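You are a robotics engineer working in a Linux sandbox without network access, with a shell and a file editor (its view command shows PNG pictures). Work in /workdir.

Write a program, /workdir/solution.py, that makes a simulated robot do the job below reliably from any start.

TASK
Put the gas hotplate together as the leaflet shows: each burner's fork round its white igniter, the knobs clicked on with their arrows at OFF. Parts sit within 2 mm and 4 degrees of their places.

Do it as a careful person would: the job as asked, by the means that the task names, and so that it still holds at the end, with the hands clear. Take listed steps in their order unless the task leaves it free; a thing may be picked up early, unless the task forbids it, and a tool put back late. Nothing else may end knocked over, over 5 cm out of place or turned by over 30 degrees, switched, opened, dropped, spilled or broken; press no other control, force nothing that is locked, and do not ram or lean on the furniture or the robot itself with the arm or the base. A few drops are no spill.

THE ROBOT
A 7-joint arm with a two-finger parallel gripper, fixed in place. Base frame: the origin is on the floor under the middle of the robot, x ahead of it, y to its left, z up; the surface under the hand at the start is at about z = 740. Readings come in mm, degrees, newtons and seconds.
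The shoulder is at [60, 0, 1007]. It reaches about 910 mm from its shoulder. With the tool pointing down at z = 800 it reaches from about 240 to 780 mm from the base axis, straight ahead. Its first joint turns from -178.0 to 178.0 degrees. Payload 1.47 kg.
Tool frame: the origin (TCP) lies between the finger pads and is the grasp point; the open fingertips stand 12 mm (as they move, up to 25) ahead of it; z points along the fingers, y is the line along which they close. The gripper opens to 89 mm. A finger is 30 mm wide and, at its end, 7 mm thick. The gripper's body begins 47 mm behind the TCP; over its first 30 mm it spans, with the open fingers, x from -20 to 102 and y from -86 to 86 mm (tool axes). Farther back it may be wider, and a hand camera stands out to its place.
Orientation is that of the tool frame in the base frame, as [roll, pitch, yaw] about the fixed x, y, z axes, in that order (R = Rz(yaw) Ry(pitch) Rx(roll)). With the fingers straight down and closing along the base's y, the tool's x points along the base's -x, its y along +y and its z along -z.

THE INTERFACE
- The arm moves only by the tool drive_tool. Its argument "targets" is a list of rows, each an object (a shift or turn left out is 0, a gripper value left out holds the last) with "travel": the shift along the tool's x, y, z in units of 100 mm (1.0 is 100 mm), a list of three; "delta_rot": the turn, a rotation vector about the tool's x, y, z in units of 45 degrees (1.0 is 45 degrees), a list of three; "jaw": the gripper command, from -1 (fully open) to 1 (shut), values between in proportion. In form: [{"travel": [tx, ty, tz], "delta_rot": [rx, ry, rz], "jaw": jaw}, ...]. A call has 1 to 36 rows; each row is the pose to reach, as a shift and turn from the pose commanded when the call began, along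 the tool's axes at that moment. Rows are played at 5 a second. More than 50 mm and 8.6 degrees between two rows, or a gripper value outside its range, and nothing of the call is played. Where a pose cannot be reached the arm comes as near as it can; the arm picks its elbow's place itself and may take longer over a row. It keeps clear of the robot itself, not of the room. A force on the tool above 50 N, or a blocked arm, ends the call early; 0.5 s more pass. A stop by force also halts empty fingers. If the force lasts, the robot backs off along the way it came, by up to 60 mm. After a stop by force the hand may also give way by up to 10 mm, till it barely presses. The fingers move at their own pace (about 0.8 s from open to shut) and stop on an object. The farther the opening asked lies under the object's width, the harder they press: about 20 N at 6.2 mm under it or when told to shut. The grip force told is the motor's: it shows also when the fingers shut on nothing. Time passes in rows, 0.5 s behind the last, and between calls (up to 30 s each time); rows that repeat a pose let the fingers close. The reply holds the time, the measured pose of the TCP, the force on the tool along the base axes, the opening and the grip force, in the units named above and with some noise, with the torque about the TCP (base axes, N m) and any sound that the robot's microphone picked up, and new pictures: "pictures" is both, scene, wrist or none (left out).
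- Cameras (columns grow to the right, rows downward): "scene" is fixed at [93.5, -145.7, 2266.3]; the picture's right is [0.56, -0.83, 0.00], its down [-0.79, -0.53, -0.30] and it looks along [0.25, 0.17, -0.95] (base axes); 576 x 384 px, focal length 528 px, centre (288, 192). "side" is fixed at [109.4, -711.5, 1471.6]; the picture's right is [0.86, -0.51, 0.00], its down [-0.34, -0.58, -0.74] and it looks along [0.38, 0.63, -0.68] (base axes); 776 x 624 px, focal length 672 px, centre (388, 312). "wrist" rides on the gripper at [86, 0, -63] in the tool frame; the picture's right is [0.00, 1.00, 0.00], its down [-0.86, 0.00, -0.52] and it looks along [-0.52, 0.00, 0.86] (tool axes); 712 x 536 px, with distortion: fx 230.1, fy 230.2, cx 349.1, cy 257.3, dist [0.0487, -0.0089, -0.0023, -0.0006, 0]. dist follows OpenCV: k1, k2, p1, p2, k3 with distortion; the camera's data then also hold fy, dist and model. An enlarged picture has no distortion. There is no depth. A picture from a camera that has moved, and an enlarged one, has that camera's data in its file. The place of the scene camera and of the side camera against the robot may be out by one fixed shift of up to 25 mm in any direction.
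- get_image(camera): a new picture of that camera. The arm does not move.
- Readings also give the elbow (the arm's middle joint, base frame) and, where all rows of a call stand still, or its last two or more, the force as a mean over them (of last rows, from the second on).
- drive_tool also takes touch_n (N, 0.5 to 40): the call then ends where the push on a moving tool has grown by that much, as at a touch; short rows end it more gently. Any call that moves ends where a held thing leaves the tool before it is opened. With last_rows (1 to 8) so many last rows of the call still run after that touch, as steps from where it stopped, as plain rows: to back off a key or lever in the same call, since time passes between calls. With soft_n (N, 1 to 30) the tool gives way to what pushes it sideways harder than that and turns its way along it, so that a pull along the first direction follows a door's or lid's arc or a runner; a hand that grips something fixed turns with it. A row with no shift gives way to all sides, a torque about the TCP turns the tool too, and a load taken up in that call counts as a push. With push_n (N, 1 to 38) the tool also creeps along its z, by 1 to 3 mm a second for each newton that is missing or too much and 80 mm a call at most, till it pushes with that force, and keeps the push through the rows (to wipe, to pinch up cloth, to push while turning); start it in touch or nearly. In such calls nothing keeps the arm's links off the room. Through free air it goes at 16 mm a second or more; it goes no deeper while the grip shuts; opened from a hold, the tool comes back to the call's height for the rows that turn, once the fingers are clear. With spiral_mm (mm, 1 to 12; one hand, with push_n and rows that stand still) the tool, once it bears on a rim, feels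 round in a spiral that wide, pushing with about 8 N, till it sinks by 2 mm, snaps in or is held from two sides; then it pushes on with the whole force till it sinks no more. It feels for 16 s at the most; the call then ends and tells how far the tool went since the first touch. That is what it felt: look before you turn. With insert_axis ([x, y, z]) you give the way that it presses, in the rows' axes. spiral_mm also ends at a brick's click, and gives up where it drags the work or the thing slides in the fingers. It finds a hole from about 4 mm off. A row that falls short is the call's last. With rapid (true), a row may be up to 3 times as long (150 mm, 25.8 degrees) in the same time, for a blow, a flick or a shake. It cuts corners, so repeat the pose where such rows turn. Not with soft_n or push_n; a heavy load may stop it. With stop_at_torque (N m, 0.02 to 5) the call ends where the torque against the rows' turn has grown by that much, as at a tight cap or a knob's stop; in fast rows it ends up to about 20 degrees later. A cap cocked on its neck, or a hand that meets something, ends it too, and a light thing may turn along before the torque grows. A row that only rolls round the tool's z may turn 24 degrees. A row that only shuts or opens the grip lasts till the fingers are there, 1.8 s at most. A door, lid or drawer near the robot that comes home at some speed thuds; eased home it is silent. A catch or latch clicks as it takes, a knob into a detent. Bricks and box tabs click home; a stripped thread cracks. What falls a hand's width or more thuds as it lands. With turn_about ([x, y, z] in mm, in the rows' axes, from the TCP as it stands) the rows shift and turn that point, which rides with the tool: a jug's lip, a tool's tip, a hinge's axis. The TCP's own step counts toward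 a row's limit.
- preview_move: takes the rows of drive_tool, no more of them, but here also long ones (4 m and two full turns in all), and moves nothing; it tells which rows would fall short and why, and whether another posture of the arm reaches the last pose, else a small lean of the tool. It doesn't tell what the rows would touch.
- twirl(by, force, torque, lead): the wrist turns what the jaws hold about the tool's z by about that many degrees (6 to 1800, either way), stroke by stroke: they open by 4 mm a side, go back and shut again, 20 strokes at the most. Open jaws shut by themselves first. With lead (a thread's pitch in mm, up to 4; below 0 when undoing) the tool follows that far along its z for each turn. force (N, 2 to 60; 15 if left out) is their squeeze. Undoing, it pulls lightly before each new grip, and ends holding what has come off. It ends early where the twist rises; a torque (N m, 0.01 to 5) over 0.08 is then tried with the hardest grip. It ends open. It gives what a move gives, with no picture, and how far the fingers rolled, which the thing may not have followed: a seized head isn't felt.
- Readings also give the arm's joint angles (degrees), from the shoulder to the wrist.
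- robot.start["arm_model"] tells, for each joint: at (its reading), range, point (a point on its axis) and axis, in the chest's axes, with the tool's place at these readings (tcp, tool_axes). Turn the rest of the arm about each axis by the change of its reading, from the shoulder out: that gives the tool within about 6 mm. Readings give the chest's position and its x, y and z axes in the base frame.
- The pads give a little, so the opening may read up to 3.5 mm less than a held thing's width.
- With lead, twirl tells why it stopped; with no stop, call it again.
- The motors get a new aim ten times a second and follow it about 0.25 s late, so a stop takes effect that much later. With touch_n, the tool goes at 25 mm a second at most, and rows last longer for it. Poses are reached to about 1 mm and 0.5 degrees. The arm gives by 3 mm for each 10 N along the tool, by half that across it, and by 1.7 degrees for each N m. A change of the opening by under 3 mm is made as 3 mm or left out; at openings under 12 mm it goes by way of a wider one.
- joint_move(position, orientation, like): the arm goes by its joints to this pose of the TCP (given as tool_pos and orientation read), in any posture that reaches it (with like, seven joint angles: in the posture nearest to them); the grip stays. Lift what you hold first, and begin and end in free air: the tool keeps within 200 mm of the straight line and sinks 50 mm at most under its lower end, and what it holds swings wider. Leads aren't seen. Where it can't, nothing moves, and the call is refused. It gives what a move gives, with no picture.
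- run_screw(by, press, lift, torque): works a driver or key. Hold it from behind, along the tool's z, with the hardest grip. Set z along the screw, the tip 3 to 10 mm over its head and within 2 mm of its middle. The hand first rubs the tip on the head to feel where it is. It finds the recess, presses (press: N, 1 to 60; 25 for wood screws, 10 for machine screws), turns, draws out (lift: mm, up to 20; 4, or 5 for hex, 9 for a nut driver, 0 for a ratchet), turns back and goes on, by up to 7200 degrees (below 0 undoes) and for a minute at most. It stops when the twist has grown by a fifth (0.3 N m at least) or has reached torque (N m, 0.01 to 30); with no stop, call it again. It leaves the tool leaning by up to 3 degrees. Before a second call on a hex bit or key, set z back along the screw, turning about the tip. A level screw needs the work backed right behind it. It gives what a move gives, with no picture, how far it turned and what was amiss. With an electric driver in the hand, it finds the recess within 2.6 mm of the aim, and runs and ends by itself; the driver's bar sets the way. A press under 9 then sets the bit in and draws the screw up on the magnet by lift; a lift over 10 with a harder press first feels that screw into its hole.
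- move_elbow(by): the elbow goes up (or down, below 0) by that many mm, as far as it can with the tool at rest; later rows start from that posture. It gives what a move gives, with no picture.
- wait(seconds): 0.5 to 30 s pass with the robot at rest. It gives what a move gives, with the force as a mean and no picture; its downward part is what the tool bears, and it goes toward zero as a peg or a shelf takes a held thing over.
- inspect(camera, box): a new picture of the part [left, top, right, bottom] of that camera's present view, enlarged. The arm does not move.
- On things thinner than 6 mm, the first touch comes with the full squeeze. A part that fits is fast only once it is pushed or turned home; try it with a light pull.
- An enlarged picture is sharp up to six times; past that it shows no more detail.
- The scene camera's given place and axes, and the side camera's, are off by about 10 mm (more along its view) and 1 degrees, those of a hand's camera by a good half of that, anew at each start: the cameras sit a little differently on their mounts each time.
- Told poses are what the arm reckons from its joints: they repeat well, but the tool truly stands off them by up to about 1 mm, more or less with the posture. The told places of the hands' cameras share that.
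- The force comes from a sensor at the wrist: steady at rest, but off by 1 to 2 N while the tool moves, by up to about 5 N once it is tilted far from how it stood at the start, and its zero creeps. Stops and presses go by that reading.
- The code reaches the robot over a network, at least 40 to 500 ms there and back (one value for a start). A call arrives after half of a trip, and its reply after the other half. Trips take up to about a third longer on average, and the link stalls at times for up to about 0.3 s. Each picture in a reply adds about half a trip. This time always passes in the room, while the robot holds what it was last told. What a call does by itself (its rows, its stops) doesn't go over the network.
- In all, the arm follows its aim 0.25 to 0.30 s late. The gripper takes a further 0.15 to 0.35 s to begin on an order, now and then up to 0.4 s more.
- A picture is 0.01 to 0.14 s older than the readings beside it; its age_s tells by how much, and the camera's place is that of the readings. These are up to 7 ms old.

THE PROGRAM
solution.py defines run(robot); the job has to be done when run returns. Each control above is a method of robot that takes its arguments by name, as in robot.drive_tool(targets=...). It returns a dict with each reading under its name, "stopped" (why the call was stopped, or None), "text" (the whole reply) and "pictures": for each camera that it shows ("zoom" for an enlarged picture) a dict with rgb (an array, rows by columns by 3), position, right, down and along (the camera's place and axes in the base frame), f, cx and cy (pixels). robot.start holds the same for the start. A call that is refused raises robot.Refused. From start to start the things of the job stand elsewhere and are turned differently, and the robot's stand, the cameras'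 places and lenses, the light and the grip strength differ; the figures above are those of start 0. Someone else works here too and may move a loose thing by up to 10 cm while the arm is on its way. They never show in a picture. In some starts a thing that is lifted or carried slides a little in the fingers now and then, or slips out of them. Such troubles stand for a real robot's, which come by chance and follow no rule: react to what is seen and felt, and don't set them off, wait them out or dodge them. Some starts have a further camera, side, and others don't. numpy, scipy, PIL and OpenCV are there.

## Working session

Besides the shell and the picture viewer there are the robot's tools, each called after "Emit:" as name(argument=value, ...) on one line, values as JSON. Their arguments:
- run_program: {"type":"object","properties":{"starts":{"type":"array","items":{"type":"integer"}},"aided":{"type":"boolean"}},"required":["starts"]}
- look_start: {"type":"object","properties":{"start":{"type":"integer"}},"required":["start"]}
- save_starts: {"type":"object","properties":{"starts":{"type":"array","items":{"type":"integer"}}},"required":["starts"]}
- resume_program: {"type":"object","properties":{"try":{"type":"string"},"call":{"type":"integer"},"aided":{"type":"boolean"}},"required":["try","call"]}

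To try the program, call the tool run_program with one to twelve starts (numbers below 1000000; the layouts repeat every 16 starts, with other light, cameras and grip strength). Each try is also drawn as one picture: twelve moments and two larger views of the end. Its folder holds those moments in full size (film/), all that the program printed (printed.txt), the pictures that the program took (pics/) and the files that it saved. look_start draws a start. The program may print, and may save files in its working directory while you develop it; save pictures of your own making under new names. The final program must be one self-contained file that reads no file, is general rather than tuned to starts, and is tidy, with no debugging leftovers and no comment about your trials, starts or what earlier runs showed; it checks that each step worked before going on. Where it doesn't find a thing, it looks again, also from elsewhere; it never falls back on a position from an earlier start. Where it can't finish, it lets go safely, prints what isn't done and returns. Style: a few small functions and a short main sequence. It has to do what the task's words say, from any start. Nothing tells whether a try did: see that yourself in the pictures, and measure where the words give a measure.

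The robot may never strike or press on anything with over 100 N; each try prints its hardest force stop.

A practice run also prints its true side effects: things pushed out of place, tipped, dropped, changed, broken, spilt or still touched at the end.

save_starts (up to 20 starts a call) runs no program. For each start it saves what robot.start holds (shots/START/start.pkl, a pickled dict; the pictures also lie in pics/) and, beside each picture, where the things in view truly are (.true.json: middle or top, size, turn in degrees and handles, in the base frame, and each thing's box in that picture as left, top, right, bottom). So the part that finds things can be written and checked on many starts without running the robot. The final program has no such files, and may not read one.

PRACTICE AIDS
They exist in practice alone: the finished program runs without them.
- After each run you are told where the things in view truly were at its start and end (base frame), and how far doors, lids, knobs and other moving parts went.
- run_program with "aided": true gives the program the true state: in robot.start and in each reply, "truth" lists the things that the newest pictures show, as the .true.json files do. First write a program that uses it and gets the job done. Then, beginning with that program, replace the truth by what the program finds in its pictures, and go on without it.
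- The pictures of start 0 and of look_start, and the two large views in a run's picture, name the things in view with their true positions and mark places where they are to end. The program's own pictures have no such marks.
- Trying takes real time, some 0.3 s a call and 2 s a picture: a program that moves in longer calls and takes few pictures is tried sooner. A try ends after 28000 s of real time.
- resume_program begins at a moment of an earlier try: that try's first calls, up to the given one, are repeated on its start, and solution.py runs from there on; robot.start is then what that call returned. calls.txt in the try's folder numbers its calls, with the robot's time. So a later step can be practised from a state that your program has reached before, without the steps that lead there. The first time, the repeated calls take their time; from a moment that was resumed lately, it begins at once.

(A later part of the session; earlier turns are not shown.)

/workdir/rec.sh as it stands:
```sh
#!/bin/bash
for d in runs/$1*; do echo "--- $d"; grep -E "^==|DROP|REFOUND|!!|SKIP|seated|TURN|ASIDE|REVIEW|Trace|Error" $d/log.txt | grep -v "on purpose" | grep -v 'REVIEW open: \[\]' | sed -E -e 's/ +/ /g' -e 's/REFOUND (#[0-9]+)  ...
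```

```bash
cd /workdir; ./rec.sh 042 3000; grep -n "^==" runs/042_start313/log.txt; wc -l runs/042_start313/log.txt
```

```text
--- runs/042_start276

 small burner disc OK R[inner burner disc]
--- runs/042_start297

 inner flame crown BAD [ 1. 0.6 -0. 0.4 0. 0. ] OK
 small flame ring BAD [ 1. -0.4 -0. 0.4 0.1 0. ] OK
 small burner disc OK R[inner burner disc]
--- runs/042_start313

 large burner body!! travel @ 16 slip F#44(473,180,810) [ 0.9 -0.4 1.4] tilt 14/14 R[large burner body] OK
 small burner disc OK R[inner burner disc]
 red gas knob!! travel @ 12 slip F#250(347,-331,767) [-0.1 -0.9 0.5] tilt 180/125 R[red gas knob] T 40 roll -6!! best_fit is not where it should be F#317(347,-332,767) [-0.1 -1.1 0.5] tilt 180/125 R[red gas knob] T 40 roll 7!! pick_up the fingers did not close on knob F#384(342,-317,767) [ 0.1 -1.1 0.5] tilt 180/125 R[red gas knob] T 40 roll 2!! best_fit is not where it should be F#441(342,-316,767) [-0. -0.9 0.5] tilt 180/125 R[red gas knob] T 40 roll -72!! best_fit is not where it should be F#498(342,-316,767) [-0. -0.9 0.5] tilt 180/125 R[red gas knob] T 40 roll 17!! pick_up the fingers did not close on knob F#565(330,-301,767) [-0.1 -0.9 0.5] tilt 180/125 R[red gas knob] T 40 roll -1!! best_fit is not where it should be F#632(330,-301,767) [-0.3 -0.8 0.5] tilt 180/125 R[red gas knob] T 40 roll -71!! pick_up the fingers did not close on knob F#699(355,-273,767) [ 0.5 -0.4 0.5] tilt 180/125 R[red gas knob] T 40 roll -7!! pick_up the fingers did not close on knob F#766(334,-266,767) [ 0.3 -0.7 0.5] tilt 180/125 R[red gas knob] T 40 roll -62 A tool 72 roll 103 part lean 68 drop 18!! travel @ 18 slip F#823(332,-333,767) [ 0.5 -0.5 0.5] tilt 180/125 R[red gas knob] T 40 roll 93!! best_fit is not where it should be F#890(332,-333,767) [ 0.5 -0.3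 0.5] tilt 180/125 R[red gas knob] T 40 roll 65!! best_fit is not where it should be F#957(332,-333,767) [ 0.3 -0.5 0.5] tilt 180/125 R[red gas knob] T 40 roll 21!! pick_up the fingers did not close on knob
14:== large drip ring
34:== small drip ring
54:== large burner body
101:== small burner body
127:== inner flame crown
145:== large flame ring
163:== small flame ring
193:== inner burner disc
211:== black ring cap
229:== small burner disc
268:== inner burner disc
298:== large grate
331:== small grate
356:== red gas knob
378:== red gas knob
945 runs/042_start313/log.txt
```

View /workdir/runs/042_start313/film.png

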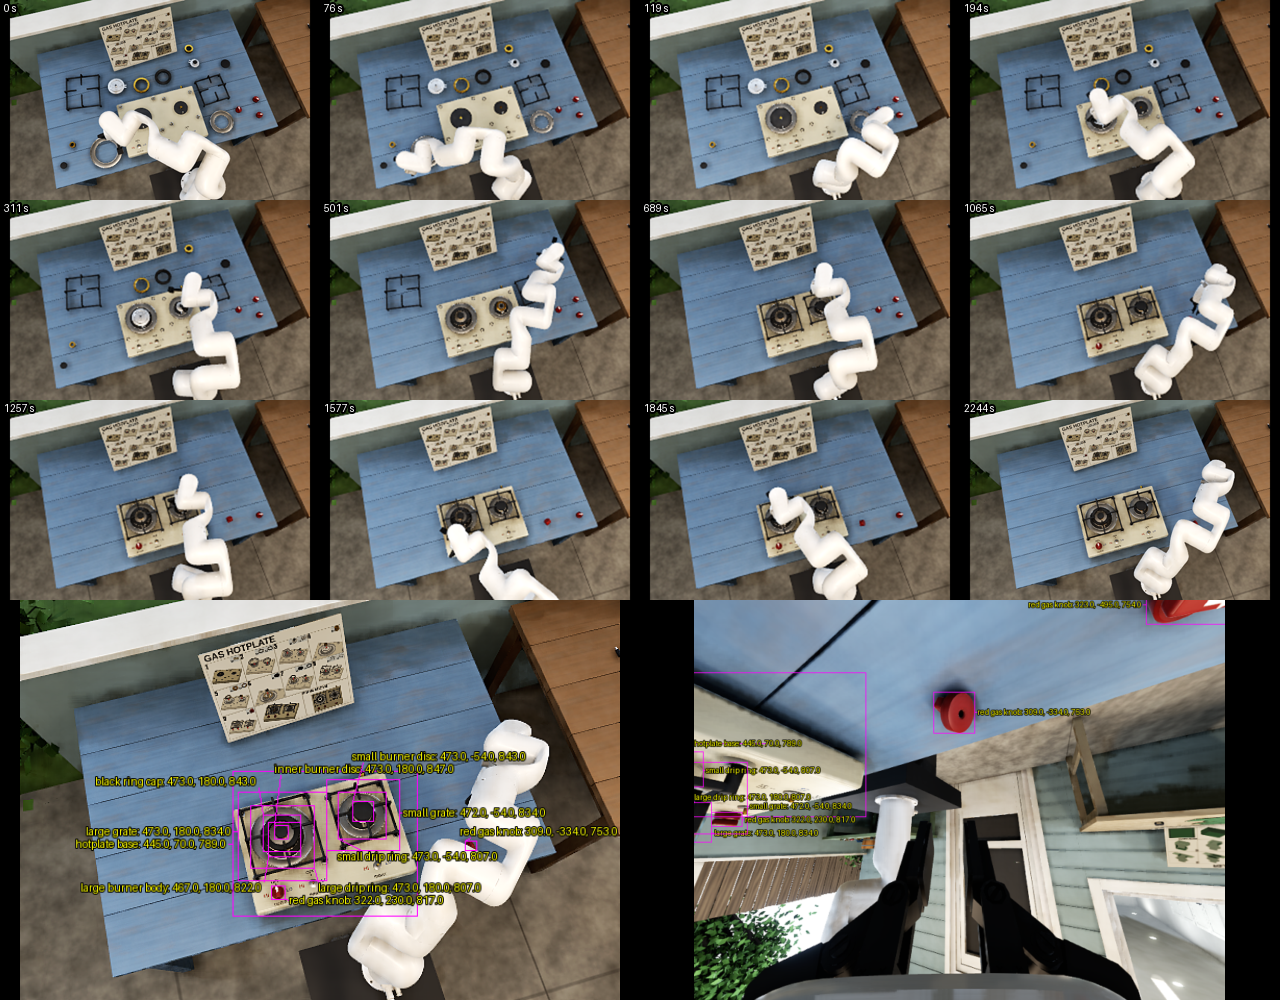

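```bash
cd /workdir; cat src/g_hunt.py
```

```text
# ---------------------------------------------------------------- hunting for a part that may lie anyhow

def metal_layer(view, colours, deck):
    """Where metal shows: it is a little warmer than the table even where it mirrors it, and bluer than the deck."""
    red, green, blue = np.moveaxis(colours, -1, 0)
    warmth = cv2.GaussianBlur((red - blue) / (red + blue + 0.1), (0, 0), 1.3)
    table = np.float32((warmth < 0.08) & (green > 0.4))
    excess = warmth - cv2.blur(warmth * table, (201, 201)) / (cv2.blur(table, (201, 201)) + 0.02)
    mirroring = ramp(excess, 0.01, 0.04) * ramp(warmth, 0.16, 0.11) * ramp(green, 0.4, 0.55)
    layer, seen = np.maximum(tints(colours)["white"], 0.6 * mirroring), view.shows(deck)
    if seen.sum() > 50:
        blueness = (blue - green) / (blue + green + 0.1)
        layer *= ramp(blueness - np.percentile(view.sample(blueness, deck)[seen], 40), 0.012, 0.035)
    return layer


def colour_layers(job, part, views):
    """For each picture an image of two layers: where the part's colour shows, and where anything can show.

    The colour counts less on the leaflet and on other things that are known to have it."""
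    deck = np.mgrid[-120:340:3, -194:116:3, 0:1].reshape(3, -1).T
    deck, depth = apply(job.base, deck), deck_depth(deck[:, :2])
    bare, leaflet = deck[None, depth > 10][:, ::9], np.insert(MAP[job.leaflet > 30], 2, job.floor, axis=1)
    known = [deck[depth < (-1 if part.colour == "black" else -99)]]
    known += [apply(other.pose, other.points) for other in job.parts
              if other.colour == part.colour and other is not part and not other.lost]
    layers = []
    for view in views:
        colours = cv2.GaussianBlur(view.rgb, (0, 0), 0.7) / np.float32(view.table_colour)
        layer = metal_layer(view, colours, bare) if part.colour == "white" else tints(colours)[part.colour]
        layer = layer * (1 - 0.6 * view.covered(np.vstack(known))) * (1 - 0.8 * view.covered(leaflet))
        layers.append(np.float32(np.dstack([layer, np.ones_like(layer)]) * view.unhidden()[..., None]))
    return layers


def likeness(part, poses, views, layers, scale):
    """For each pose, how well the part's colour fills its outline in the pictures, and ends there all round."""
    random = np.random.default_rng(0)
    outline = random.permutation(part.shape[part.shape[:, 5, 1] == BOTH])[:48]
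    outline = outline[np.argsort(np.arctan2(outline[:, 0, 0], outline[:, 0, 1]))]
    face = apply(poses, random.permutation(part.face_points)[:32])
    total = 0
    for view, layer in zip(views, layers):
        rays = poses[:, :3, 3] - view.camera[:3, 3]
        pixel = np.median(norm(rays, axis=1)) / view.focal
        half = max(scale, 1.3 * pixel)
        layer = cv2.GaussianBlur(layer, (0, 0), 0.5 * half / pixel)
        points, across, _ = view.edges(outline, poses)
        fill, inner, outer = (view.sample(layer, at) for at in (face, points - half * across, points + half * across))
        strength = view.contrast(points, across, 0, half)
        edge = strength / (strength + 40)
        rim = np.sqrt(inner[..., 0] * edge) * np.maximum(outer[..., 1] - outer[..., 0], edge * outer[..., 1])
        all_round = np.prod(rim.reshape(len(poses), 6, -1).mean(axis=2) + 0.1, axis=1) ** (1 / 6) - 0.1
        breadth = np.minimum(abs(np.sum(unit(rays) * poses[:, :3, 2], axis=1)) + part.face / part.radii[1] / 2, 1)
        total = total + (np.sqrt(fill[..., 0].mean(axis=1) * breadth) * np.maximum(all_round, 0)) ** 1.5
    return total ** (1 / 1.5)


def resting(part, poses, heights, where):
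    """Near 1 for poses within a map in which a part can lie: it neither floats nor sticks in other things."""
    column, row = cells((poses @ part.middle)[:, :3, 3]).T
    depth = depth_in(heights, apply(poses, part.points[::len(part.points) // 90]))
    floats, sticks = np.maximum(-depth.max(axis=1) - 4, 0), np.mean(np.clip(depth - 3, 0, 15), axis=1)
    possible = where[row, column] & (part.may_have_toppled | (lean(poses) < 60))
    return possible / (1 + (floats / 12) ** 2 + (sticks / 3) ** 2)


def first_guesses(part, views, layers, heights, where, random):
    """Poses that bring some point of a part to where its colour shows. Most lie about flat, either way up."""
    spots = np.c_[MAP[where], heights[where]][random.integers(np.count_nonzero(where), size=(600, 600))]
    spots[..., 2] += random.uniform(size=(600, 600)) ** 2 * (part.radii[1] * 1.5 + 20)
    seen = np.sum([view.sample(layer, spots) for view, layer in zip(views, layers)], axis=0).reshape(-1, 2)
    odds = np.float64(seen[:, 0] / (seen[:, 1] + 1)) ** 4 + 1e-12
    count = 16000
    spots = random.choice(spots.reshape(-1, 3), count, p=odds / odds.sum())
    flips = random.choice([0, 180 * part.may_have_toppled], count, p=[0.6, 0.4])
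    tips = flips + random.normal(size=count) * random.choice([2, 25, 60], count)
    poses = np.tile(np.eye(4), (count, 1, 1))
    angles = np.c_[random.uniform(0, 360, count), tips, random.uniform(0, 360, count)]
    poses[:, :3, :3] = Rotation.from_euler("zxz", angles, degrees=True).as_matrix()
    poses[:, :3, 3] = spots - apply(poses, random.choice(part.face_points, (count, 1)))[:, 0]
    return poses


def distinct(part, poses, scores, count):
    """The best of these poses, but few that are alike, or that crowd in one place."""
    order = np.argsort(-scores)
    middles = (poses @ part.middle)[:, :2, 3] / np.sqrt(part.radii[1])
    kinds = np.c_[middles / 2, poses[:, :3, 2] * 0.9].round()
    order = order[np.sort(np.unique(kinds[order], axis=0, return_index=True)[1])[:1000]]
    crowd = np.tril(norm(middles[order] - middles[order, None], axis=-1) < 5).sum(axis=1)
    return order[np.argsort(-scores[order] / (crowd + 6))[:count]]


def hunt(job, part, views, where):
    """The likeliest poses of a part within a map, best first, by random guesses that close in."""
    layers, heights = colour_layers(job, part, views), job.heights(2, [part])
    poses = first_guesses(part, views, layers, heights, where, job.random)
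    for step, count in zip((1, 0.8, 0.6, 0.5, 0.4, 0.3, 0.2, 0.12, 0), (300, 200, 120, 80, 50, 30, 20, 20, 20)):
        size = step * np.sqrt(part.radii[1])
        scores = likeness(part, poses, views, layers, np.clip(size, 1, 4)) * resting(part, poses, heights, where)
        best = distinct(part, poses, scores, count)
        if step == 0:
            return poses[best], scores[best]
        moves = job.random.normal(size=(4000, 6)) * size * np.r_[1, 1, 1, [70 / part.radii[1]] * 3]
        moves[:, 5] *= job.random.choice([1, 8], 4000)
        moves[:len(best)] = 0
        poses = poses[best][np.arange(4000) % len(best)] @ part.middle @ frames(moves) @ inv(part.middle)


def teeth(part, view, pose):
    """How clearly a flame ring's teeth show where they should; 1 if they face away."""
    facing = unit(view.camera[:3, 3] - pose[:3, 3]) @ pose[:3, 2]
    angle, radius = np.radians(np.arange(0, 360, 0.5)), part.radii[1] - 1
    rim = apply(pose, [np.c_[radius * np.cos(angle), radius * np.sin(angle), 0 * angle + part.face - 3 * (1 - facing)]])
    ripple = abs(np.fft.rfft(np.log(view.colours(rim)[0, :, 0] + 20)))[11:60].max() / 360
    return np.clip(ripple / 0.06, 0.3, 3) if facing > -0.5 else 1


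def support(part, views, pose):
    """By how much the edges that the pictures confirm outweigh the others. A flame ring's teeth count as well."""
    _, _, offsets, weights = all_edge_offsets(part.shape, views, pose, 0.8)
    total = np.sum(weights * (abs(offsets) < 0.4) - 0.3)
    return total * np.mean([teeth(part, view, pose) for view in views]) if part.colour == "brass" else total


def identify(job, part, views, where):
    """A part's pose from close pictures, whichever way up and round it lies, and how sure that is."""
    spread = (2.5, 2.5, 2.5, 6, 6, 8 * bool(part.period))
    waist = frame(0, 0, np.mean(part.shape[part.shape[:, 5, 1] == BOTH, :4, 2]))
    flips = [waist @ frame(0, 0, 0, 0, tip) @ inv(waist) for tip in ([0, 180] if part.may_have_toppled else [0])]
    layers, heights = colour_layers(job, part, views), job.heights(2, [part])

    def rated(guesses):
        fits = [fit(part.shape, views, guess, spread, part.middle) for guess in guesses]
        poses, qualities = map(np.array, zip(*fits))
        ratings = qualities * np.sqrt(likeness(part, poses, views, layers, 1) * resting(part, poses, heights, where))
        return poses[ratings.argmax()], ratings.max()

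    guesses = [guess @ flip for guess in hunt(job, part, views, where)[0][:4] for flip in flips]
    pose, _ = rated(guesses + [guesses[0] if part.pose is None else part.pose])
    turns = range(0, 360, 20) if part.has_front else [0]
    pairs = [(side, grounded(job, part, levelled(part, side), 7)) for side in pose @ flips]
    sides = [rated([guess @ spin(turn) for guess in pair for turn in turns]) for pair in pairs]
    return max(sides, key=lambda found: support(part, views, found[0]) * (1 + 0.1 * found[0][2, 2]))


def likely_spots(job, part, views, where):
    """Three places at which a part may lie, well apart if there are so many."""
    spots = []
    for spot in (hunt(job, part, views, where)[0] @ part.middle)[:, :3, 3]:
        if all(norm(spot - other) > part.radii[1] / 2 + 25 for other in spots):
            spots.append(spot)
    return (spots * 3)[:3]


def spots_to_search(job, part, where):
    """Places to look at for a lost part: where it was last, round there, then all over the table.

    Each comes with the rating that the best find so far must have to end the search."""
    if part.pose is not None:
        spot = (part.pose @ part.middle)[:3, 3]
        spot[2] += min(depth_in(job.heights(30, [part]), spot) + part.face / 2, 0)
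        yield spot, 0.55
        with suppress(Trouble):
            views = look_round(job, np.r_[spot[:2], job.floor + DECK / 2], part.radii[1] + 170, 210)
            yield from zip(likely_spots(job, part, views, where), (0.5, 0.5, 0.45))
    for enough in (0.38, 0.31, 0.24):
        views = look_over_table(job, job.random.uniform(-12, 12))
        yield from zip(likely_spots(job, part, views, where), (0.5, 0.5, enough))


def find_again(job, part):
    """Looks for a lost part and measures it, however it lies."""
    where = cv2.erode(cv2.fillConvexPoly(job.table.copy(), job.hotplate_cells(), 1), np.ones((5, 5))) > 0
    finds, reach = [(None, 0)], part.radii[1]
    for spot, enough in spots_to_search(job, part, where):
        near = where & (norm(MAP - spot[:2], axis=-1) < reach + 50)
        if near.any():
            with suppress(Trouble):
                finds.append(identify(job, part, look_round(job, spot, reach + 25, 125), near))
        pose, rating = max(finds, key=lambda found: found[1])
        if rating > enough:
            part.pose, part.lost = settled(job, part, pose), False
            return
    part.steps += 10        # so long a search is not worth many repeats
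    raise Trouble(f"the {part.name} is not to be seen")
```

```bash
cd /workdir; sed -n 378,945p runs/042_start313/log.txt | grep -E "cand|REFOUND|fit measure|TURN|ASIDE|!!" | cut -c1-190 | head -70; grep -h -E "REFOUND" runs/*/log.txt | grep -oE "tilt [0-9]+/[0-9.]+" | awk -F'[ /]' '{d=$2-$3; if (d<0) d=-d; if (d>8) print}' | sort | uniq -c
```

```text
  fit measure_turn  #227 q0.86 s4 d[ -1.6   2.5   0.1   0.    0.  -14.1] ERR [-0.2  0.  -0.2] tilt 0/0 yaw -0.1 [ 419.8 -513.   740.2]
  fit measure  #228 q0.82 s3 d[-0.2 -0.4  0.   0.   0.  -0. ] ERR [ 0.3  0.2 -0.2] tilt 0/0 yaw -0.1 [ 420.3 -512.8  740.2]
!! travel the arm did not get to its goal: stopped in row 12: the held thing left the tool; the commanded pose is now the measured one
  cand #244 [ 346.9 -335.8  747.8] r 0.20 ERR [8.7 2.2 1.2] tilt 62/125 yaw -12.3
  cand #250 [ 358.5 -334.5  760.9] r 0.62 ERR [-0.2 -0.9 -0.1] tilt 126/125 yaw 2.7
  REFOUND #250 [ 347.9 -331.9  767.1] ERR [-0.1 -0.9  0.5] tilt 180/125 yaw 2.7
  TURN grip tool lean 40 roll -6
!! best_fit the red gas knob is not where it should be
  cand #317 [ 358.5 -334.6  761.2] r 0.62 ERR [-0.2 -1.1  0.2] tilt 126/125 yaw 1.3
  REFOUND #317 [ 347.9 -332.1  767.1] ERR [-0.1 -1.1  0.5] tilt 180/125 yaw 1.3
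  TURN grip tool lean 40 roll 7
  fit measure  #368 q0.35 s12 d[-16.7  -5.8   0.    0.   -0.    0.3] ERR [ 15.1 -10.2   0.5] tilt 180/125 yaw 1.0 [ 363.1 -341.2  767.1]
!! pick_up the fingers did not close on the red gas knob
  cand #384 [ 353.  -315.   761.1] r 0.62 ERR [ 0.1 -1.1  0.3] tilt 125/125 yaw 2.1
  REFOUND #384 [ 342.1 -317.1  767.1] ERR [ 0.1 -1.1  0.5] tilt 180/125 yaw 2.1
  TURN grip tool lean 40 roll 2
!! best_fit the red gas knob is not where it should be
  cand #441 [ 352.7 -314.9  761. ] r 0.67 ERR [-0.1 -0.9 -0. ] tilt 126/125 yaw 1.5
  REFOUND #441 [ 342.  -316.9  767.1] ERR [-0.  -0.9  0.5] tilt 180/125 yaw 1.5
  TURN grip tool lean 40 roll -72
!! best_fit the red gas knob is not where it should be
  cand #498 [ 352.7 -314.8  760.9] r 0.67 ERR [-0.1 -0.9 -0. ] tilt 126/125 yaw 1.7
  REFOUND #498 [ 342.  -316.9  767.1] ERR [-0.  -0.9  0.5] tilt 180/125 yaw 1.7
  TURN grip tool lean 40 roll 17
  fit measure  #549 q0.36 s12 d[-13.7  -4.9   0.1   0.    0.   -6.6] ERR [14.4 -2.4  0.5] tilt 180/125 yaw 8.3 [ 356.4 -318.4  767.1]
!! pick_up the fingers did not close on the red gas knob
  cand #565 [ 340.6 -296.8  761.1] r 0.64 ERR [-0.2 -0.9  0.2] tilt 126/125 yaw -2.5
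  REFOUND #565 [ 330.9 -301.9  767.1] ERR [-0.1 -0.9  0.5] tilt 180/125 yaw -2.5
  TURN grip tool lean 40 roll -1
!! best_fit the red gas knob is not where it should be
  cand #632 [ 340.5 -296.8  761.3] r 0.61 ERR [-0.3 -0.8  0.4] tilt 126/125 yaw 2.1
  REFOUND #632 [ 330.7 -301.8  767.1] ERR [-0.3 -0.8  0.5] tilt 180/125 yaw 2.1
  TURN grip tool lean 40 roll -71
  fit measure  #683 q0.36 s3 d[ 2.   2.   0.1 -0.   0.   0.5] ERR [-3.  -0.1  0.5] tilt 180/125 yaw 1.5 [ 328.  -301.1  767.1]
!! pick_up the fingers did not close on the red gas knob
  cand #699 [ 354.5 -283.9  761.2] r 0.67 ERR [ 0.5 -0.3 -0.2] tilt 128/125 yaw -0.2
  REFOUND #699 [ 355.5 -273.4  767.1] ERR [ 0.5 -0.4  0.5] tilt 180/125 yaw -0.2
  TURN grip tool lean 40 roll -7
  fit measure  #750 q0.33 s12 d[14.5 -3.7 -0.   0.  -0.  -1.8] ERR [  2.8 -15.1   0.5] tilt 180/125 yaw 1.5 [ 357.8 -288.1  767.1]
!! pick_up the fingers did not close on the red gas knob
  cand #766 [ 331.8 -277.3  760.9] r 0.64 ERR [ 0.3 -0.6 -0.1] tilt 126/125 yaw -3.4
  REFOUND #766 [ 334.3 -266.7  767.1] ERR [ 0.3 -0.7  0.5] tilt 180/125 yaw -3.4
  TURN grip tool lean 40 roll -62
  fit measure  #807 q0.37 s12 d[-15.7   0.5  -0.   -0.   -0.   -0.1] ERR [ -4.  -15.7   0.6] tilt 180/125 yaw -3.3 [ 330.  -281.7  767.2]
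  ASIDE [ 343.6 -349.3  776.5] tool 72 roll 103 part lean 68 drop 18
!! travel the arm did not get to its goal: stopped in row 18: the held thing left the tool; the commanded pose is now the measured one
  cand #823 [ 335.6 -344.   760.8] r 0.66 ERR [ 0.5 -0.4 -0.1] tilt 125/125 yaw -2.3
  REFOUND #823 [ 332.5 -333.5  767.1] ERR [ 0.5 -0.5  0.5] tilt 180/125 yaw -2.3
  TURN grip tool lean 40 roll 93
!! best_fit the red gas knob is not where it should be
  cand #890 [ 335.2 -343.6  761. ] r 0.61 ERR [ 0.4 -0.3 -0.3] tilt 128/125 yaw -0.9
  REFOUND #890 [ 332.5 -333.3  767.1] ERR [ 0.5 -0.3  0.5] tilt 180/125 yaw -0.9
  TURN grip tool lean 40 roll 65
!! best_fit the red gas knob is not where it should be
  cand #957 [ 335.3 -343.8  761. ] r 0.63 ERR [ 0.3 -0.4 -0.2] tilt 127/125 yaw -0.7
  REFOUND #957 [ 332.3 -333.5  767.1] ERR [ 0.3 -0.5  0.5] tilt 180/125 yaw -0.7
  TURN grip tool lean 40 roll 21
  fit measure  #998 q0.37 s12 d[-14.    3.6   0.   -0.   -0.   -1.5] ERR [  7.5 -13.    0.5] tilt 180/125 yaw 0.8 [ 339.5 -346.   767.1]
!! pick_up the fingers did not close on the red gas knob
      1 tilt 0/180
      1 tilt 1/180
      1 tilt 18/0
      2 tilt 180/0
     12 tilt 180/125
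      1 tilt 2/180
      1 tilt 30/0
      1 tilt 55/90
      3 tilt 59/0
      1 tilt 61/47
      1 tilt 62/0
      1 tilt 63/74
      1 tilt 63/9
      1 tilt 65/0
      1 tilt 66/0
      3 tilt 67/0
      2 tilt 68/45
      1 tilt 71/47
      1 tilt 72/0
      2 tilt 74/47
      1 tilt 75/47
      1 tilt 77/47
      1 tilt 78/24
      1 tilt 79/0
      1 tilt 80/0
      2 tilt 81/24
      1 tilt 85/0
      1 tilt 86/0
      1 tilt 88/0
      1 tilt 96/0
```

```bash
cd /workdir; ls dbg; for f in runs/*/log.txt; do awk -v f=$f '/^==/{p=$0} /REFOUND/ && p ~ /knob/ {print f, $0}' $f; done | sed -E 's/ +/ /g; s/ERR \[[^]]*\]//' | grep -v "tilt [0-3]/0" | cut -c1-140 | awk '{k=$1; c[k]++; if (c[k]<=4) print}' | tail -50
```

```text
calib.py
chk.py
drop.py
flip.py
grasp.py
grate.py
hang.py
log.py
lost.py
m_tip.py
nudge.py
probe.py
regrate.py
replay.py
spread.py
sure0.py
survey.py
runs/016_start22/log.txt REFOUND #273 [332.2 -96.2 802. ]  tilt 5/5 yaw -1.3
runs/016_start23/log.txt REFOUND #239 [321.1 105.1 801.7]  tilt 6/6 yaw -0.2
runs/016_start24/log.txt REFOUND #283 [312.2 -68.7 818.6]  tilt 55/90 yaw -1.4
runs/016_start26/log.txt REFOUND #247 [323.6 -76.8 802.7]  tilt 7/6 yaw 1.0
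runs/017_start106/log.txt REFOUND #68 [316.6 117.8 808.6]  tilt 30/0 yaw -0.0
runs/019_start102/log.txt REFOUND #1010 [686. 155.8 759.8]  tilt 88/88 yaw -35.3
runs/019_start102/log.txt REFOUND #1082 [686. 155.6 759.4]  tilt 88/88 yaw 36.4
runs/019_start102/log.txt REFOUND #1161 [686.5 155.3 761.9]  tilt 87/88 yaw 25.0
runs/019_start102/log.txt REFOUND #1182 [ 357.9 -396.6 767.6]  tilt 178/180 yaw 30.1
runs/019_start103/log.txt REFOUND #706 [ 787.1 -400.6 755.4]  tilt 90/90 yaw -0.4
runs/019_start103/log.txt REFOUND #726 [ 787. -400.5 755. ]  tilt 89/90 yaw -0.7
runs/019_start103/log.txt REFOUND #746 [ 787.2 -400.5 754.6]  tilt 89/90 yaw 0.2
runs/019_start103/log.txt REFOUND #766 [ 787.1 -400.5 755.6]  tilt 89/90 yaw -0.7
runs/020_start109/log.txt REFOUND #33 [ 458. -380.6 758.2]  tilt 90/90 yaw 0.8
runs/020_start17/log.txt REFOUND #53 [329.1 543.1 761.7]  tilt 126/125 yaw -0.8
runs/030_start232/log.txt REFOUND #152 [301.1 72.5 810.1]  tilt 32/32 yaw -0.1
runs/042_start313/log.txt REFOUND #250 [ 347.9 -331.9 767.1]  tilt 180/125 yaw 2.7
runs/042_start313/log.txt REFOUND #317 [ 347.9 -332.1 767.1]  tilt 180/125 yaw 1.3
runs/042_start313/log.txt REFOUND #384 [ 342.1 -317.1 767.1]  tilt 180/125 yaw 2.1
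runs/042_start313/log.txt REFOUND #441 [ 342. -316.9 767.1]  tilt 180/125 yaw 1.5
```

```bash
cd /workdir; sed -n 378,410p runs/042_start313/log.txt | cut -c1-230; grep -n "" runs/042_start313/calls.txt | sed -n 455,475p | cut -c1-150
```

```text
== red gas knob
   . travel 31  89 ok [405.6, -490.0, 865.0] e [ 0.  -0.4 -0.1] F [-0.1, -0.3, 0.2] w 88.8 G 0.1 J [-32  34 -29  92  18  59 -11]   t 756.7
  fit measure_turn  #227 q0.86 s4 d[ -1.6   2.5   0.1   0.    0.  -14.1] ERR [-0.2  0.  -0.2] tilt 0/0 yaw -0.1 [ 419.8 -513.   740.2]
  plan tilt 0 roll -85 -> -26 cost 4 {'lifted': True}
   . travel 17  22 ok [419.4, -513.3, 840.2] e [-0.4 -0.3  0.1] F [0.1, -0.4, 0.1] w 22.4 G 0.1 J [-25  45 -41  84  32  63  68]   t 763.7
  fit measure  #228 q0.82 s3 d[-0.2 -0.4  0.   0.   0.  -0. ] ERR [ 0.3  0.2 -0.2] tilt 0/0 yaw -0.1 [ 420.3 -512.8  740.2]
   . pick_up 2  None ok [420.2, -513.4, 804.1] e [-0.1 -0.6 -0.1] F [0.1, -0.3, 0.6] w 22.4 G 0.1 J [-26  48 -40  85  33  59  67]   t 765.1
   . pick_up 8 {'touch_n': 5} None ok [420.0, -513.4, 780.0] e [-0.3 -0.6 -0.2] F [0.3, -0.1, 1.7] w 22.4 G 0.1 J [-27  50 -38  85  35  57  66]   t 767.4
   . pick_up 3  0 ok [420.0, -513.4, 780.1] e [-0.2 -0.4 -0. ] F [-0.1, -0.5, 0.9] w 12.0 G 28.4 J [-27  50 -38  85  35  57  66]   t 769.0
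   . travel 29  None NO [383.3, -267.7, 816.2] e [  60.1 -397.7  -56.8] F [-0.1, -0.4, 0.5] w 0.0 G 19.8 J [  4   8 -44 138   9  37  40] @ 12: the held thing left the tool  t 771.9
!! travel the arm did not get to its goal: stopped in row 12: the held thing left the tool; the commanded pose is now the measured one
   . let_go 3  14 ok [383.2, -267.7, 816.1] e [-0.1  0.  -0.1] F [-0.1, -0.6, 0.3] w 14.0 G 0.0 J [  4   8 -44 138   9  37  40]   t 773.9
   . let_go 8  None ok [383.0, -268.0, 876.2] e [-0.3 -0.3  0. ] F [-0.1, -0.2, 0.3] w 14.0 G 0.1 J [  5  -3 -44 135  -2  47  49]   t 776.1
   . travel 12  None ok [383.3, -267.2, 1067.3] e [-0.1  0.7  0.3] F [-0.2, -0.4, 0.4] w 14.0 G 0.1 J [  3 -15 -37 112  -9  80  55]   t 779.3
  untwist [-33. -12.  -6. 113.  -1.  79.   1.] None
   . travel 22  89 ok [432.5, 180.6, 970.1] e [-1.1  0.6 -0. ] F [-0.1, -0.3, 0.2] w 88.8 G 0.0 J [-12 -13  36 127   8  64  53]   t 787.3
   . travel 17  89 ok [433.4, -54.5, 970.1] e [-0.2  0.5  0. ] F [-0.1, -0.2, 0.4] w 88.8 G 0.0 J [-10 -18   2 134   1  63 -61]   t 792.3
  hotplate [473.6 180.  800.1   0.    0.  -90. ] [('0.59', array([ 0.2, -0.2, -0. ])), ('0.59', array([ 0.2, -0.2, -0. ]))]
   . travel 26  89 ok [389.9, -242.8, 872.3] e [0.3 0.1 0.2] F [0.1, -0.2, 0.4] w 88.8 G 0.1 J [-36  -3   0 138   0  46  68]   t 800.4
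   . travel 14  89 ok [364.1, -251.1, 871.9] e [ 0.1  0.1 -0.2] F [0.0, -0.4, 0.4] w 88.8 G 0.0 J [-34  -6  -6 141  -1  46   0]   t 804.0
   . travel 14  89 ok [361.3, -277.9, 872.5] e [ 0.6 -0.1  0.4] F [0.0, -0.4, 0.4] w 88.8 G 0.0 J [-32  -4 -11 138  -1  46 -67]   t 807.6
  cand #244 [ 346.9 -335.8  747.8] r 0.20 ERR [8.7 2.2 1.2] tilt 62/125 yaw -12.3
   . travel 23  89 ok [389.6, -243.0, 980.4] e [ 0.  -0.1  0.3] F [-0.1, -0.4, 0.1] w 88.8 G 0.0 J [-41 -12   5 128   1  64  67]   t 834.1
   . travel 14  89 ok [363.8, -251.2, 979.6] e [-0.2 -0.  -0.5] F [0.1, -0.5, 0.2] w 88.8 G 0.0 J [-35 -15  -4 130  -1  64   1]   t 837.8
   . travel 14  89 ok [361.0, -278.3, 980.0] e [ 0.3 -0.5 -0.1] F [0.0, -0.1, 0.3] w 88.8 G 0.1 J [-29 -12 -13 127  -3  64 -66]   t 841.4
   . travel 24  89 ok [359.2, -308.1, 881.0] e [0.  0.4 0. ] F [0.0, -0.7, 0.5] w 88.8 G 0.1 J [-37  -1  -9 133   0  48  68]   t 851.4
   . travel 14  89 ok [333.1, -312.9, 881.1] e [ 0.5 -0.4  0.1] F [0.2, -0.4, 0.2] w 88.8 G 0.1 J [-36  -4 -13 136  -1  48   1]   t 855.0
   . travel 14  89 ok [325.0, -338.6, 881.3] e [-0.  -0.3  0.3] F [-0.1, -0.2, 0.3] w 88.8 G 0.1 J [-36  -1 -16 133   0  48 -68]   t 858.6
  cand #250 [ 358.5 -334.5  760.9] r 0.62 ERR [-0.2 -0.9 -0.1] tilt 126/125 yaw 2.7
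  REFOUND #250 [ 347.9 -331.9  767.1] ERR [-0.1 -0.9  0.5] tilt 180/125 yaw 2.7
   . travel 25  89 ok [303.7, 213.8, 946.8] e [-0.1  0.3 -0.5] F [-0.1, -0.3, 0.2] w 88.8 G 0.1 J [ -3 -36  39 145  24  66 -21]   t 894.3
  anchor q0.76 [-0.2  0.   0.1  0. ]
  fit review red gas knob #251 q0.92 s2 d[-0.   0.1 -0.   0.1 -0.1  0. ] ERR [0.7 0.  0.4] tilt 0/0 yaw 0.2 [322.8 230.1 803.8]
455:455 788.0 s inspect
456:456 788.2 s inspect
457:457 792.3 s drive_tool
458:458 792.3 s inspect
459:459 792.5 s inspect
460:460 792.6 s inspect
461:461 792.8 s inspect
462:462 792.9 s inspect
463:463 793.0 s inspect
464:464 800.4 s drive_tool
465:465 800.5 s inspect
466:466 804.0 s drive_tool
467:467 804.0 s inspect
468:468 807.6 s drive_tool
469:469 807.6 s inspect
470:470 834.1 s drive_tool
471:471 834.2 s inspect
472:472 837.8 s drive_tool
473:473 837.9 s inspect
474:474 841.4 s drive_tool
475:475 841.5 s inspect
```

```bash
cd /workdir; for f in drop lost flip regrate probe replay; do echo "#### $f"; cat dbg/$f.py; done; sed -n 436,452p runs/042_start313/calls.txt
```

```text
#### drop


# practice only: lets chosen parts go once on their way, some of them tipped, to exercise the recovery
_rng=np.random.default_rng(); _dropped=set()
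_travel=travel
def _release(job,part):
    arm=job.arm
    arm.play([arm.aim]*4,WIDEST); arm.width=0
    raise Trouble('dropped on purpose')
def travel(job,goal,opening=None):
    arm=job.arm; part=job.load
    if part is None or part in _dropped or _ctx[0]!='carry_to' or job.parts.index(part) not in _WHICH: return _travel(job,goal,opening)
    _dropped.add(part)
    if _MODE=='tip':
        room=cv2.distanceTransform(np.uint8(job.table&(job.heights(0,[part])<job.floor+1)),cv2.DIST_L2,3)*CELL
        best=None
        for _ in range(4000):
            k=_rng.integers(room.size)
            if room.ravel()[k]<part.radii[1]+55: continue
            t=hand_pose(np.r_[MAP.reshape(-1,2)[k],job.floor+120],_rng.uniform(-110,110),0)@frame(0,0,0,0,_rng.uniform(60,88))
            t[:3,3]+=np.r_[MAP.reshape(-1,2)[k],job.floor+120]-(t@job.held@part.middle)[:3,3]
            t=raised(t,max(depth_in(job.heights(24,[part]),apply(t,np.vstack([hand_points(WIDEST),apply(job.held,part.points)]))).max()+10,-60))
            c=strain(t)+strain(raised(t,100))+0.2*(t[2,3]-job.floor)-0.5*min(room.ravel()[k],130)
            if best is None or c<best[0]: best=c,t
        _travel(job,best[1]); _say('  DROP at',(arm.pose@job.held)[:3,3],'lean %.0f'%lean(arm.pose@job.held)); _release(job,part)
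    got=[]
    arm.follow=lambda rows,*a,**k:got.extend(rows) or True
    _travel(job,goal,opening); del arm.follow
    at=apply(inv(job.base),(np.array(got)@job.held)[:,:3,3])[:,:2]
    rim=np.minimum(at-OUTLINE[0],OUTLINE[2]-at).min(axis=1)
    first=min(int(np.argmax(rim>-part.radii[1]-15)),len(got)-3); k=int(_rng.integers(first,len(got)-2))
    if k>30: arm.follow(got[:k-20]); got=got[k-20:]; k=20
    rows=got[:k+3]; steps=values_of(inv(arm.aim)@np.array(rows)); jaw=float(1-2*max(part.width+6,14)/WIDEST)
    T=[{"travel":(s[:3]/100).tolist(),"delta_rot":(s[3:]/45).tolist(),**({'jaw':jaw} if i>=k else {})} for i,s in enumerate(steps)]
    arm.note(arm.robot.drive_tool(targets=T)); arm.aim=arm.pose; arm.width=0
    _say('  DROP at',(got[k]@job.held)[:3,3],'rim %.0f'%rim[min(k,len(rim)-1)])
    raise Trouble('dropped on purpose')
#### lost

def recover(job,part):
    arm=job.arm; at=(arm.pose@job.held if job.load else part.pose)[:3,3].copy(); was=job.load is not None
    _say('  RECOVER loaded',was,'width',arm.width,'at',at)
    if was and arm.width>1.5:
        arm.go(raised(arm.aim,-100),step=3,touch_n=4)
    let_go(job); part.pose=None; _ctx[0]='lost'
    spot=np.r_[at[:2],770]; far=np.clip((norm(spot[:2]-SHOULDER[:2])-400)/12,0,36)
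    for roll,tilt in ((0,far+8),(-50,far/2),(50,far/2)):
        travel(job,hand_pose(spot,0,tilt)@frame(0,0,0,0,0,roll)@frame(-25,0,-190),WIDEST)
        job.eye.look(spot+np.array([(x,y,z) for x in(-1,1) for y in(-1,1) for z in(-.1,.2)])*(90+part.radii[1]))
    t=[t for t in _L[-1]['truth'] if t['name']==part.name]
    if t:
        t=min(t,key=lambda t:norm(at[:2]-t['centre'][:2])); _say('  LOST #%d'%(len(_L)-1),t)
        if t['tilt']<3: part.pose=frame(*t['centre'][:2],t['foot_top_z'][0],0,0,t['yaw'])@frame(0,6*('body' in part.name))
    _ctx[0]=''
#### flip
_assemble=assemble
def _wrong_grip(job, part):
    """The grip on a part's waist from which the hand can best turn it upright."""
    width, tilts = part.waist[3], np.radians(range(-20, 66, 5))
    choices = []
    for aside, bite in ((-8, 2), (0, 3), (8, 2), (-7, 5), (0, 6), (7, 5), (0, 9)):
        options = waist_grips(part, aside, bite)
        lowest = apply(part.pose @ options, hand_points(width + PLAY))[..., 2].min(axis=1)
        options = options[(lean(part.pose @ options) > 120) & (lowest > job.floor + 0.5)]
        inside = apply(inv(options), part.points)
        fouling = sum(np.all((inside > low) & (inside < high), axis=-1).sum(axis=1) for low, high in hand_boxes(width + PLAY / 2))
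        upright = np.clip(-options[:, 2, :3] @ [np.sin(tilts), 0 * tilts, -np.cos(tilts)], -1, 1).max(axis=1)
        costs = grip_costs(job, part, part.pose @ options, width, [part]) + 10 * fouling + np.degrees(np.arccos(upright))
        choices += zip(costs - 2 * bite, options)
    if not choices:
        raise Trouble(f"the {part.name} offers no hold")
    return min(choices, key=lambda choice: choice[0])[1]
def _wrong_place(job):
    """The tool's pose for leaving the load on a free spot of the table, as nearly upright as the hand allows."""
    part, count = job.load, 6000
    room = cv2.distanceTransform(np.uint8(job.table & (job.heights(0, [part]) < job.floor + 1)), cv2.DIST_L2, 3) * CELL
    odds = np.minimum(np.float64(room), part.radii[1] + 50).ravel() ** 4
    spots = job.random.choice(len(odds), count, p=odds / odds.sum())
    middles = np.insert(MAP.reshape(-1, 2)[spots], 2, job.floor, axis=1)
    rolls, tilts = job.random.uniform((-130, -20), (130, 85), (count, 2)).T
    tools = np.array(list(map(hand_pose, middles, rolls, tilts)))
    tools[:, :3, 3] += middles - (tools @ job.held @ part.middle)[:, :3, 3]
    hand = np.vstack([hand_points(WIDEST), hand_points(WIDEST)[-125:] - 90 * UP])
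    load, hand = apply(tools @ job.held, part.points[::5]), apply(tools, hand)
    lifts = np.maximum(depth_in(job.heights(6, [part]), load).max(axis=1), depth_in(job.heights(20, [part]), hand).max(axis=1) + 2)
    tools[:, 2, 3] += lifts
    drops = load[..., 2].min(axis=1) + lifts - job.floor
    cramp = np.maximum(part.radii[1] + 60 - room.ravel()[spots], 0)
    leans = 180 - lean(tools @ job.held)
    costs = leans + 3 * np.maximum(leans - 68, 0) + drops + cramp / 2
    return tools[np.argmin(costs + strain(tools) + strain(raised(tools, 120)))]

# practice only: turns parts upside down, then has the program turn them back
def review(job): pass
def check_hotplate(job): pass
class _Done(Exception): pass
def put_on(job,part): raise _Done()
def assemble(job,parts):
    if len(parts)>10: return
    sets=[[2,7,12],[3,5,9],[4,8,0],[6,1,13]]
    for k in sets[int(np.random.default_rng().integers(len(sets))) if _J0[0] not in _PICK else _PICK[_J0[0]]]:
        p=job.parts[k]; _say('==',p.name); _J[:]=[job,p.name,k]
        try:
            if job.arm.is_twisted(): untwist(job)
            if p.lost: find_again(job,p)
            if p.period==360: measure_turn(job,p)
            p.steps=1
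            pick_up(job,p,_wrong_grip(job,p),p.waist[3])
            if p.radii[1]>60: lift_clear(job)
            t=_wrong_place(job); travel(job,raised(t,CLEARANCE)); job.arm.go(raised(job.arm.aim,-200),step=3,touch_n=4)
            _say('  DROP at',(job.arm.pose@job.held)[:3,3],'lean %.0f'%lean(job.arm.pose@job.held)); let_go(job)
        except Trouble as t: put_down(job)
        p.lost=True
        try: _assemble(job,[p])
        except _Done: _say('  seated True')
        except Trouble as t: _say('  SKIPPED')
MOST_STEPS=10
_J0=[None]; _PICK={(409,417):0,(457,499):1,(310,346):2,(454,384):3}
_survey=survey
def survey(job):
    _survey(job); _J0[0]=min(_PICK,key=lambda k:norm(job.parts[0].pose[:2,3]-k))
#### regrate


def _run(robot):
    job = Job(robot)
    survey(job)
    assemble(job, job.parts[:10])
    assemble(job, job.parts)
    print('assembled', job.arm.reply['time'])
    _say('== AGAIN')
    job.parts[7].done = job.parts[9].done = False
    assemble(job, job.parts)
    print('again', job.arm.reply['time'])
#### probe


def run(robot):
    job = Job.__new__(Job); job.arm = arm = Arm(robot); job.base = None; job.load = None
    play = Arm.play
    def say(tag):
        r = arm.reply
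        print(tag, r["tool_pos"], r["joint angles"], r["stopped"], [v for k, v in r.items() if k.startswith("out of")])
    say("start")
    angle = np.radians(bearing(arm.aim))
    rest = SHOULDER + (420 * np.cos(angle), 420 * np.sin(angle), 60)
    for roll in (0, 50, -100):
        with suppress(Trouble):
            travel(job, frame(*rest - arm.aim[:3, 3]) @ arm.aim @ spin(roll))
        say(roll)
        if norm(arm.pose[:3, 3] - rest) < 10: break
    untwist(job); say("end")
#### replay

ROWS=np.array([[[0.8392, -0.54381, -0.00361, 564.5], [-0.54382, -0.8392, 0.00026, -371.0], [-0.00317, 0.00174, -0.99999, 862.2], [0.0, 0.0, 0.0, 1.0]], [[0.8392, -0.54381, -0.00361, 564.5], [-0.54382, -0.8392, 0.00026, -371.0], [-0.00317, 0.00174, -0.99999, 862.2], [0.0, 0.0, 0.0, 1.0]], [[0.85985, -0.51053, -0.0037, 552.59238], [-0.51054, -0.85986, 4e-05, -347.71171], [-0.0032, 0.00185, -0.99999, 865.71515], [0.0, 0.0, 0.0, 1.0]], [[0.87918, -0.47647, -0.00377, 540.68477], [-0.47648, -0.87919, -0.00018, -324.42343], [-0.00323, 0.00196, -0.99999, 869.2303], [0.0, 0.0, 0.0, 1.0]], [[0.89717, -0.44168, -0.00384, 528.77715], [-0.44168, -0.89717, -0.00041, -301.13514], [-0.00326, 0.00206, -0.99999, 873.26828], [0.0, 0.0, 0.0, 1.0]], [[0.91377, -0.40621, -0.00389, 516.86954], [-0.40621, -0.91378, -0.00065, -277.84686], [-0.00329, 0.00217, -0.99999, 901.78343], [0.0, 0.0, 0.0, 1.0]], [[0.92898, -0.37011, -0.00392, 504.96192], [-0.37012, -0.92898, -0.00089, -254.55857], [-0.00332, 0.00228, -0.99999, 905.29858], [0.0, 0.0, 0.0, 1.0]], [[0.94276, -0.33345, -0.00395, 493.05431], [-0.33346, -0.94276, -0.00113, -231.27028], [-0.00334, 0.00238, -0.99999, 922.96831], [0.0, 0.0, 0.0, 1.0]], [[0.95509, -0.29628, -0.00396, 481.14669], [-0.29628, -0.9551, -0.00138, -207.982], [-0.00337, 0.00249, -0.99999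, 951.48346], [0.0, 0.0, 0.0, 1.0]], [[0.96596, -0.25865, -0.00396, 469.23908], [-0.25866, -0.96597, -0.00163, -184.69371], [-0.0034, 0.0026, -0.99999, 954.99861], [0.0, 0.0, 0.0, 1.0]], [[0.97535, -0.22062, -0.00394, 457.33146], [-0.22063, -0.97536, -0.00188, -161.40543], [-0.00343, 0.0027, -0.99999, 958.51376], [0.0, 0.0, 0.0, 1.0]], [[0.98324, -0.18226, -0.00391, 445.42385], [-0.18227, -0.98325, -0.00213, -138.11714], [-0.00346, 0.00281, -0.99999, 958.55773], [0.0, 0.0, 0.0, 1.0]], [[0.98963, -0.14362, -0.00387, 433.51623], [-0.14363, -0.98963, -0.00239, -114.82885], [-0.00348, 0.00292, -0.99999, 958.48738], [0.0, 0.0, 0.0, 1.0]], [[0.99449, -0.10475, -0.00381, 421.60862], [-0.10476, -0.99449, -0.00264, -91.54057], [-0.00351, 0.00303, -0.99999, 958.38321], [0.0, 0.0, 0.0, 1.0]], [[0.99783, -0.06573, -0.00374, 409.701], [-0.06574, -0.99783, -0.00289, -68.25228], [-0.00354, 0.00313, -0.99999, 936.89836], [0.0, 0.0, 0.0, 1.0]], [[0.99964, -0.0266, -0.00365, 397.79338], [-0.02662, -0.99964, -0.00314, -44.964], [-0.00357, 0.00324, -0.99999, 933.00522], [0.0, 0.0, 0.0, 1.0]], [[0.99964, -0.0266, -0.00365, 397.79338], [-0.02662, -0.99964, -0.00314, -44.964], [-0.00357, 0.00324, -0.99999, 911.41208], [0.0, 0.0, 0.0, 1.0]], [[0.99964, -0.0266, -0.00365, 397.79338], [-0.02662, -0.99964, -0.00314, -44.964], [-0.00357, 0.00324, -0.99999, 911.41208], [0.0, 0.0, 0.0, 1.0]], [[0.99964, -0.0266, -0.00365, 397.79338], [-0.02662, -0.99964, -0.00314, -44.964], [-0.00357, 0.00324, -0.99999, 911.41208], [0.0, 0.0, 0.0, 1.0]]])
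def run(robot):
    arm=Arm(robot); arm.aim=ROWS[0]
    for k in range(0,len(ROWS),3):
        ok=arm.play(list(ROWS[k:k+3]),pictures="wrist"); r=arm.reply
        print(k,ok,r['tool_pos'],(arm.pose-ROWS[k:k+3][-1])[:3,3].round(1),r['ft_force'],r['torque'],r['gripper_force'],np.round(r['joint angles']),[(t['centre'],t['tilt']) for t in r['truth'] if t['name']=='small grate'])
436 749.4 s inspect
437 756.7 s drive_tool
438 756.7 s inspect
439 763.7 s drive_tool
440 763.7 s inspect
441 765.1 s drive_tool
442 767.4 s drive_tool
443 769.0 s drive_tool
444 771.9 s drive_tool
445 773.9 s drive_tool
446 776.1 s drive_tool
447 779.3 s drive_tool
448 781.2 s joint_move
449 787.3 s drive_tool
450 787.4 s inspect
451 787.5 s inspect
452 787.6 s inspect
```

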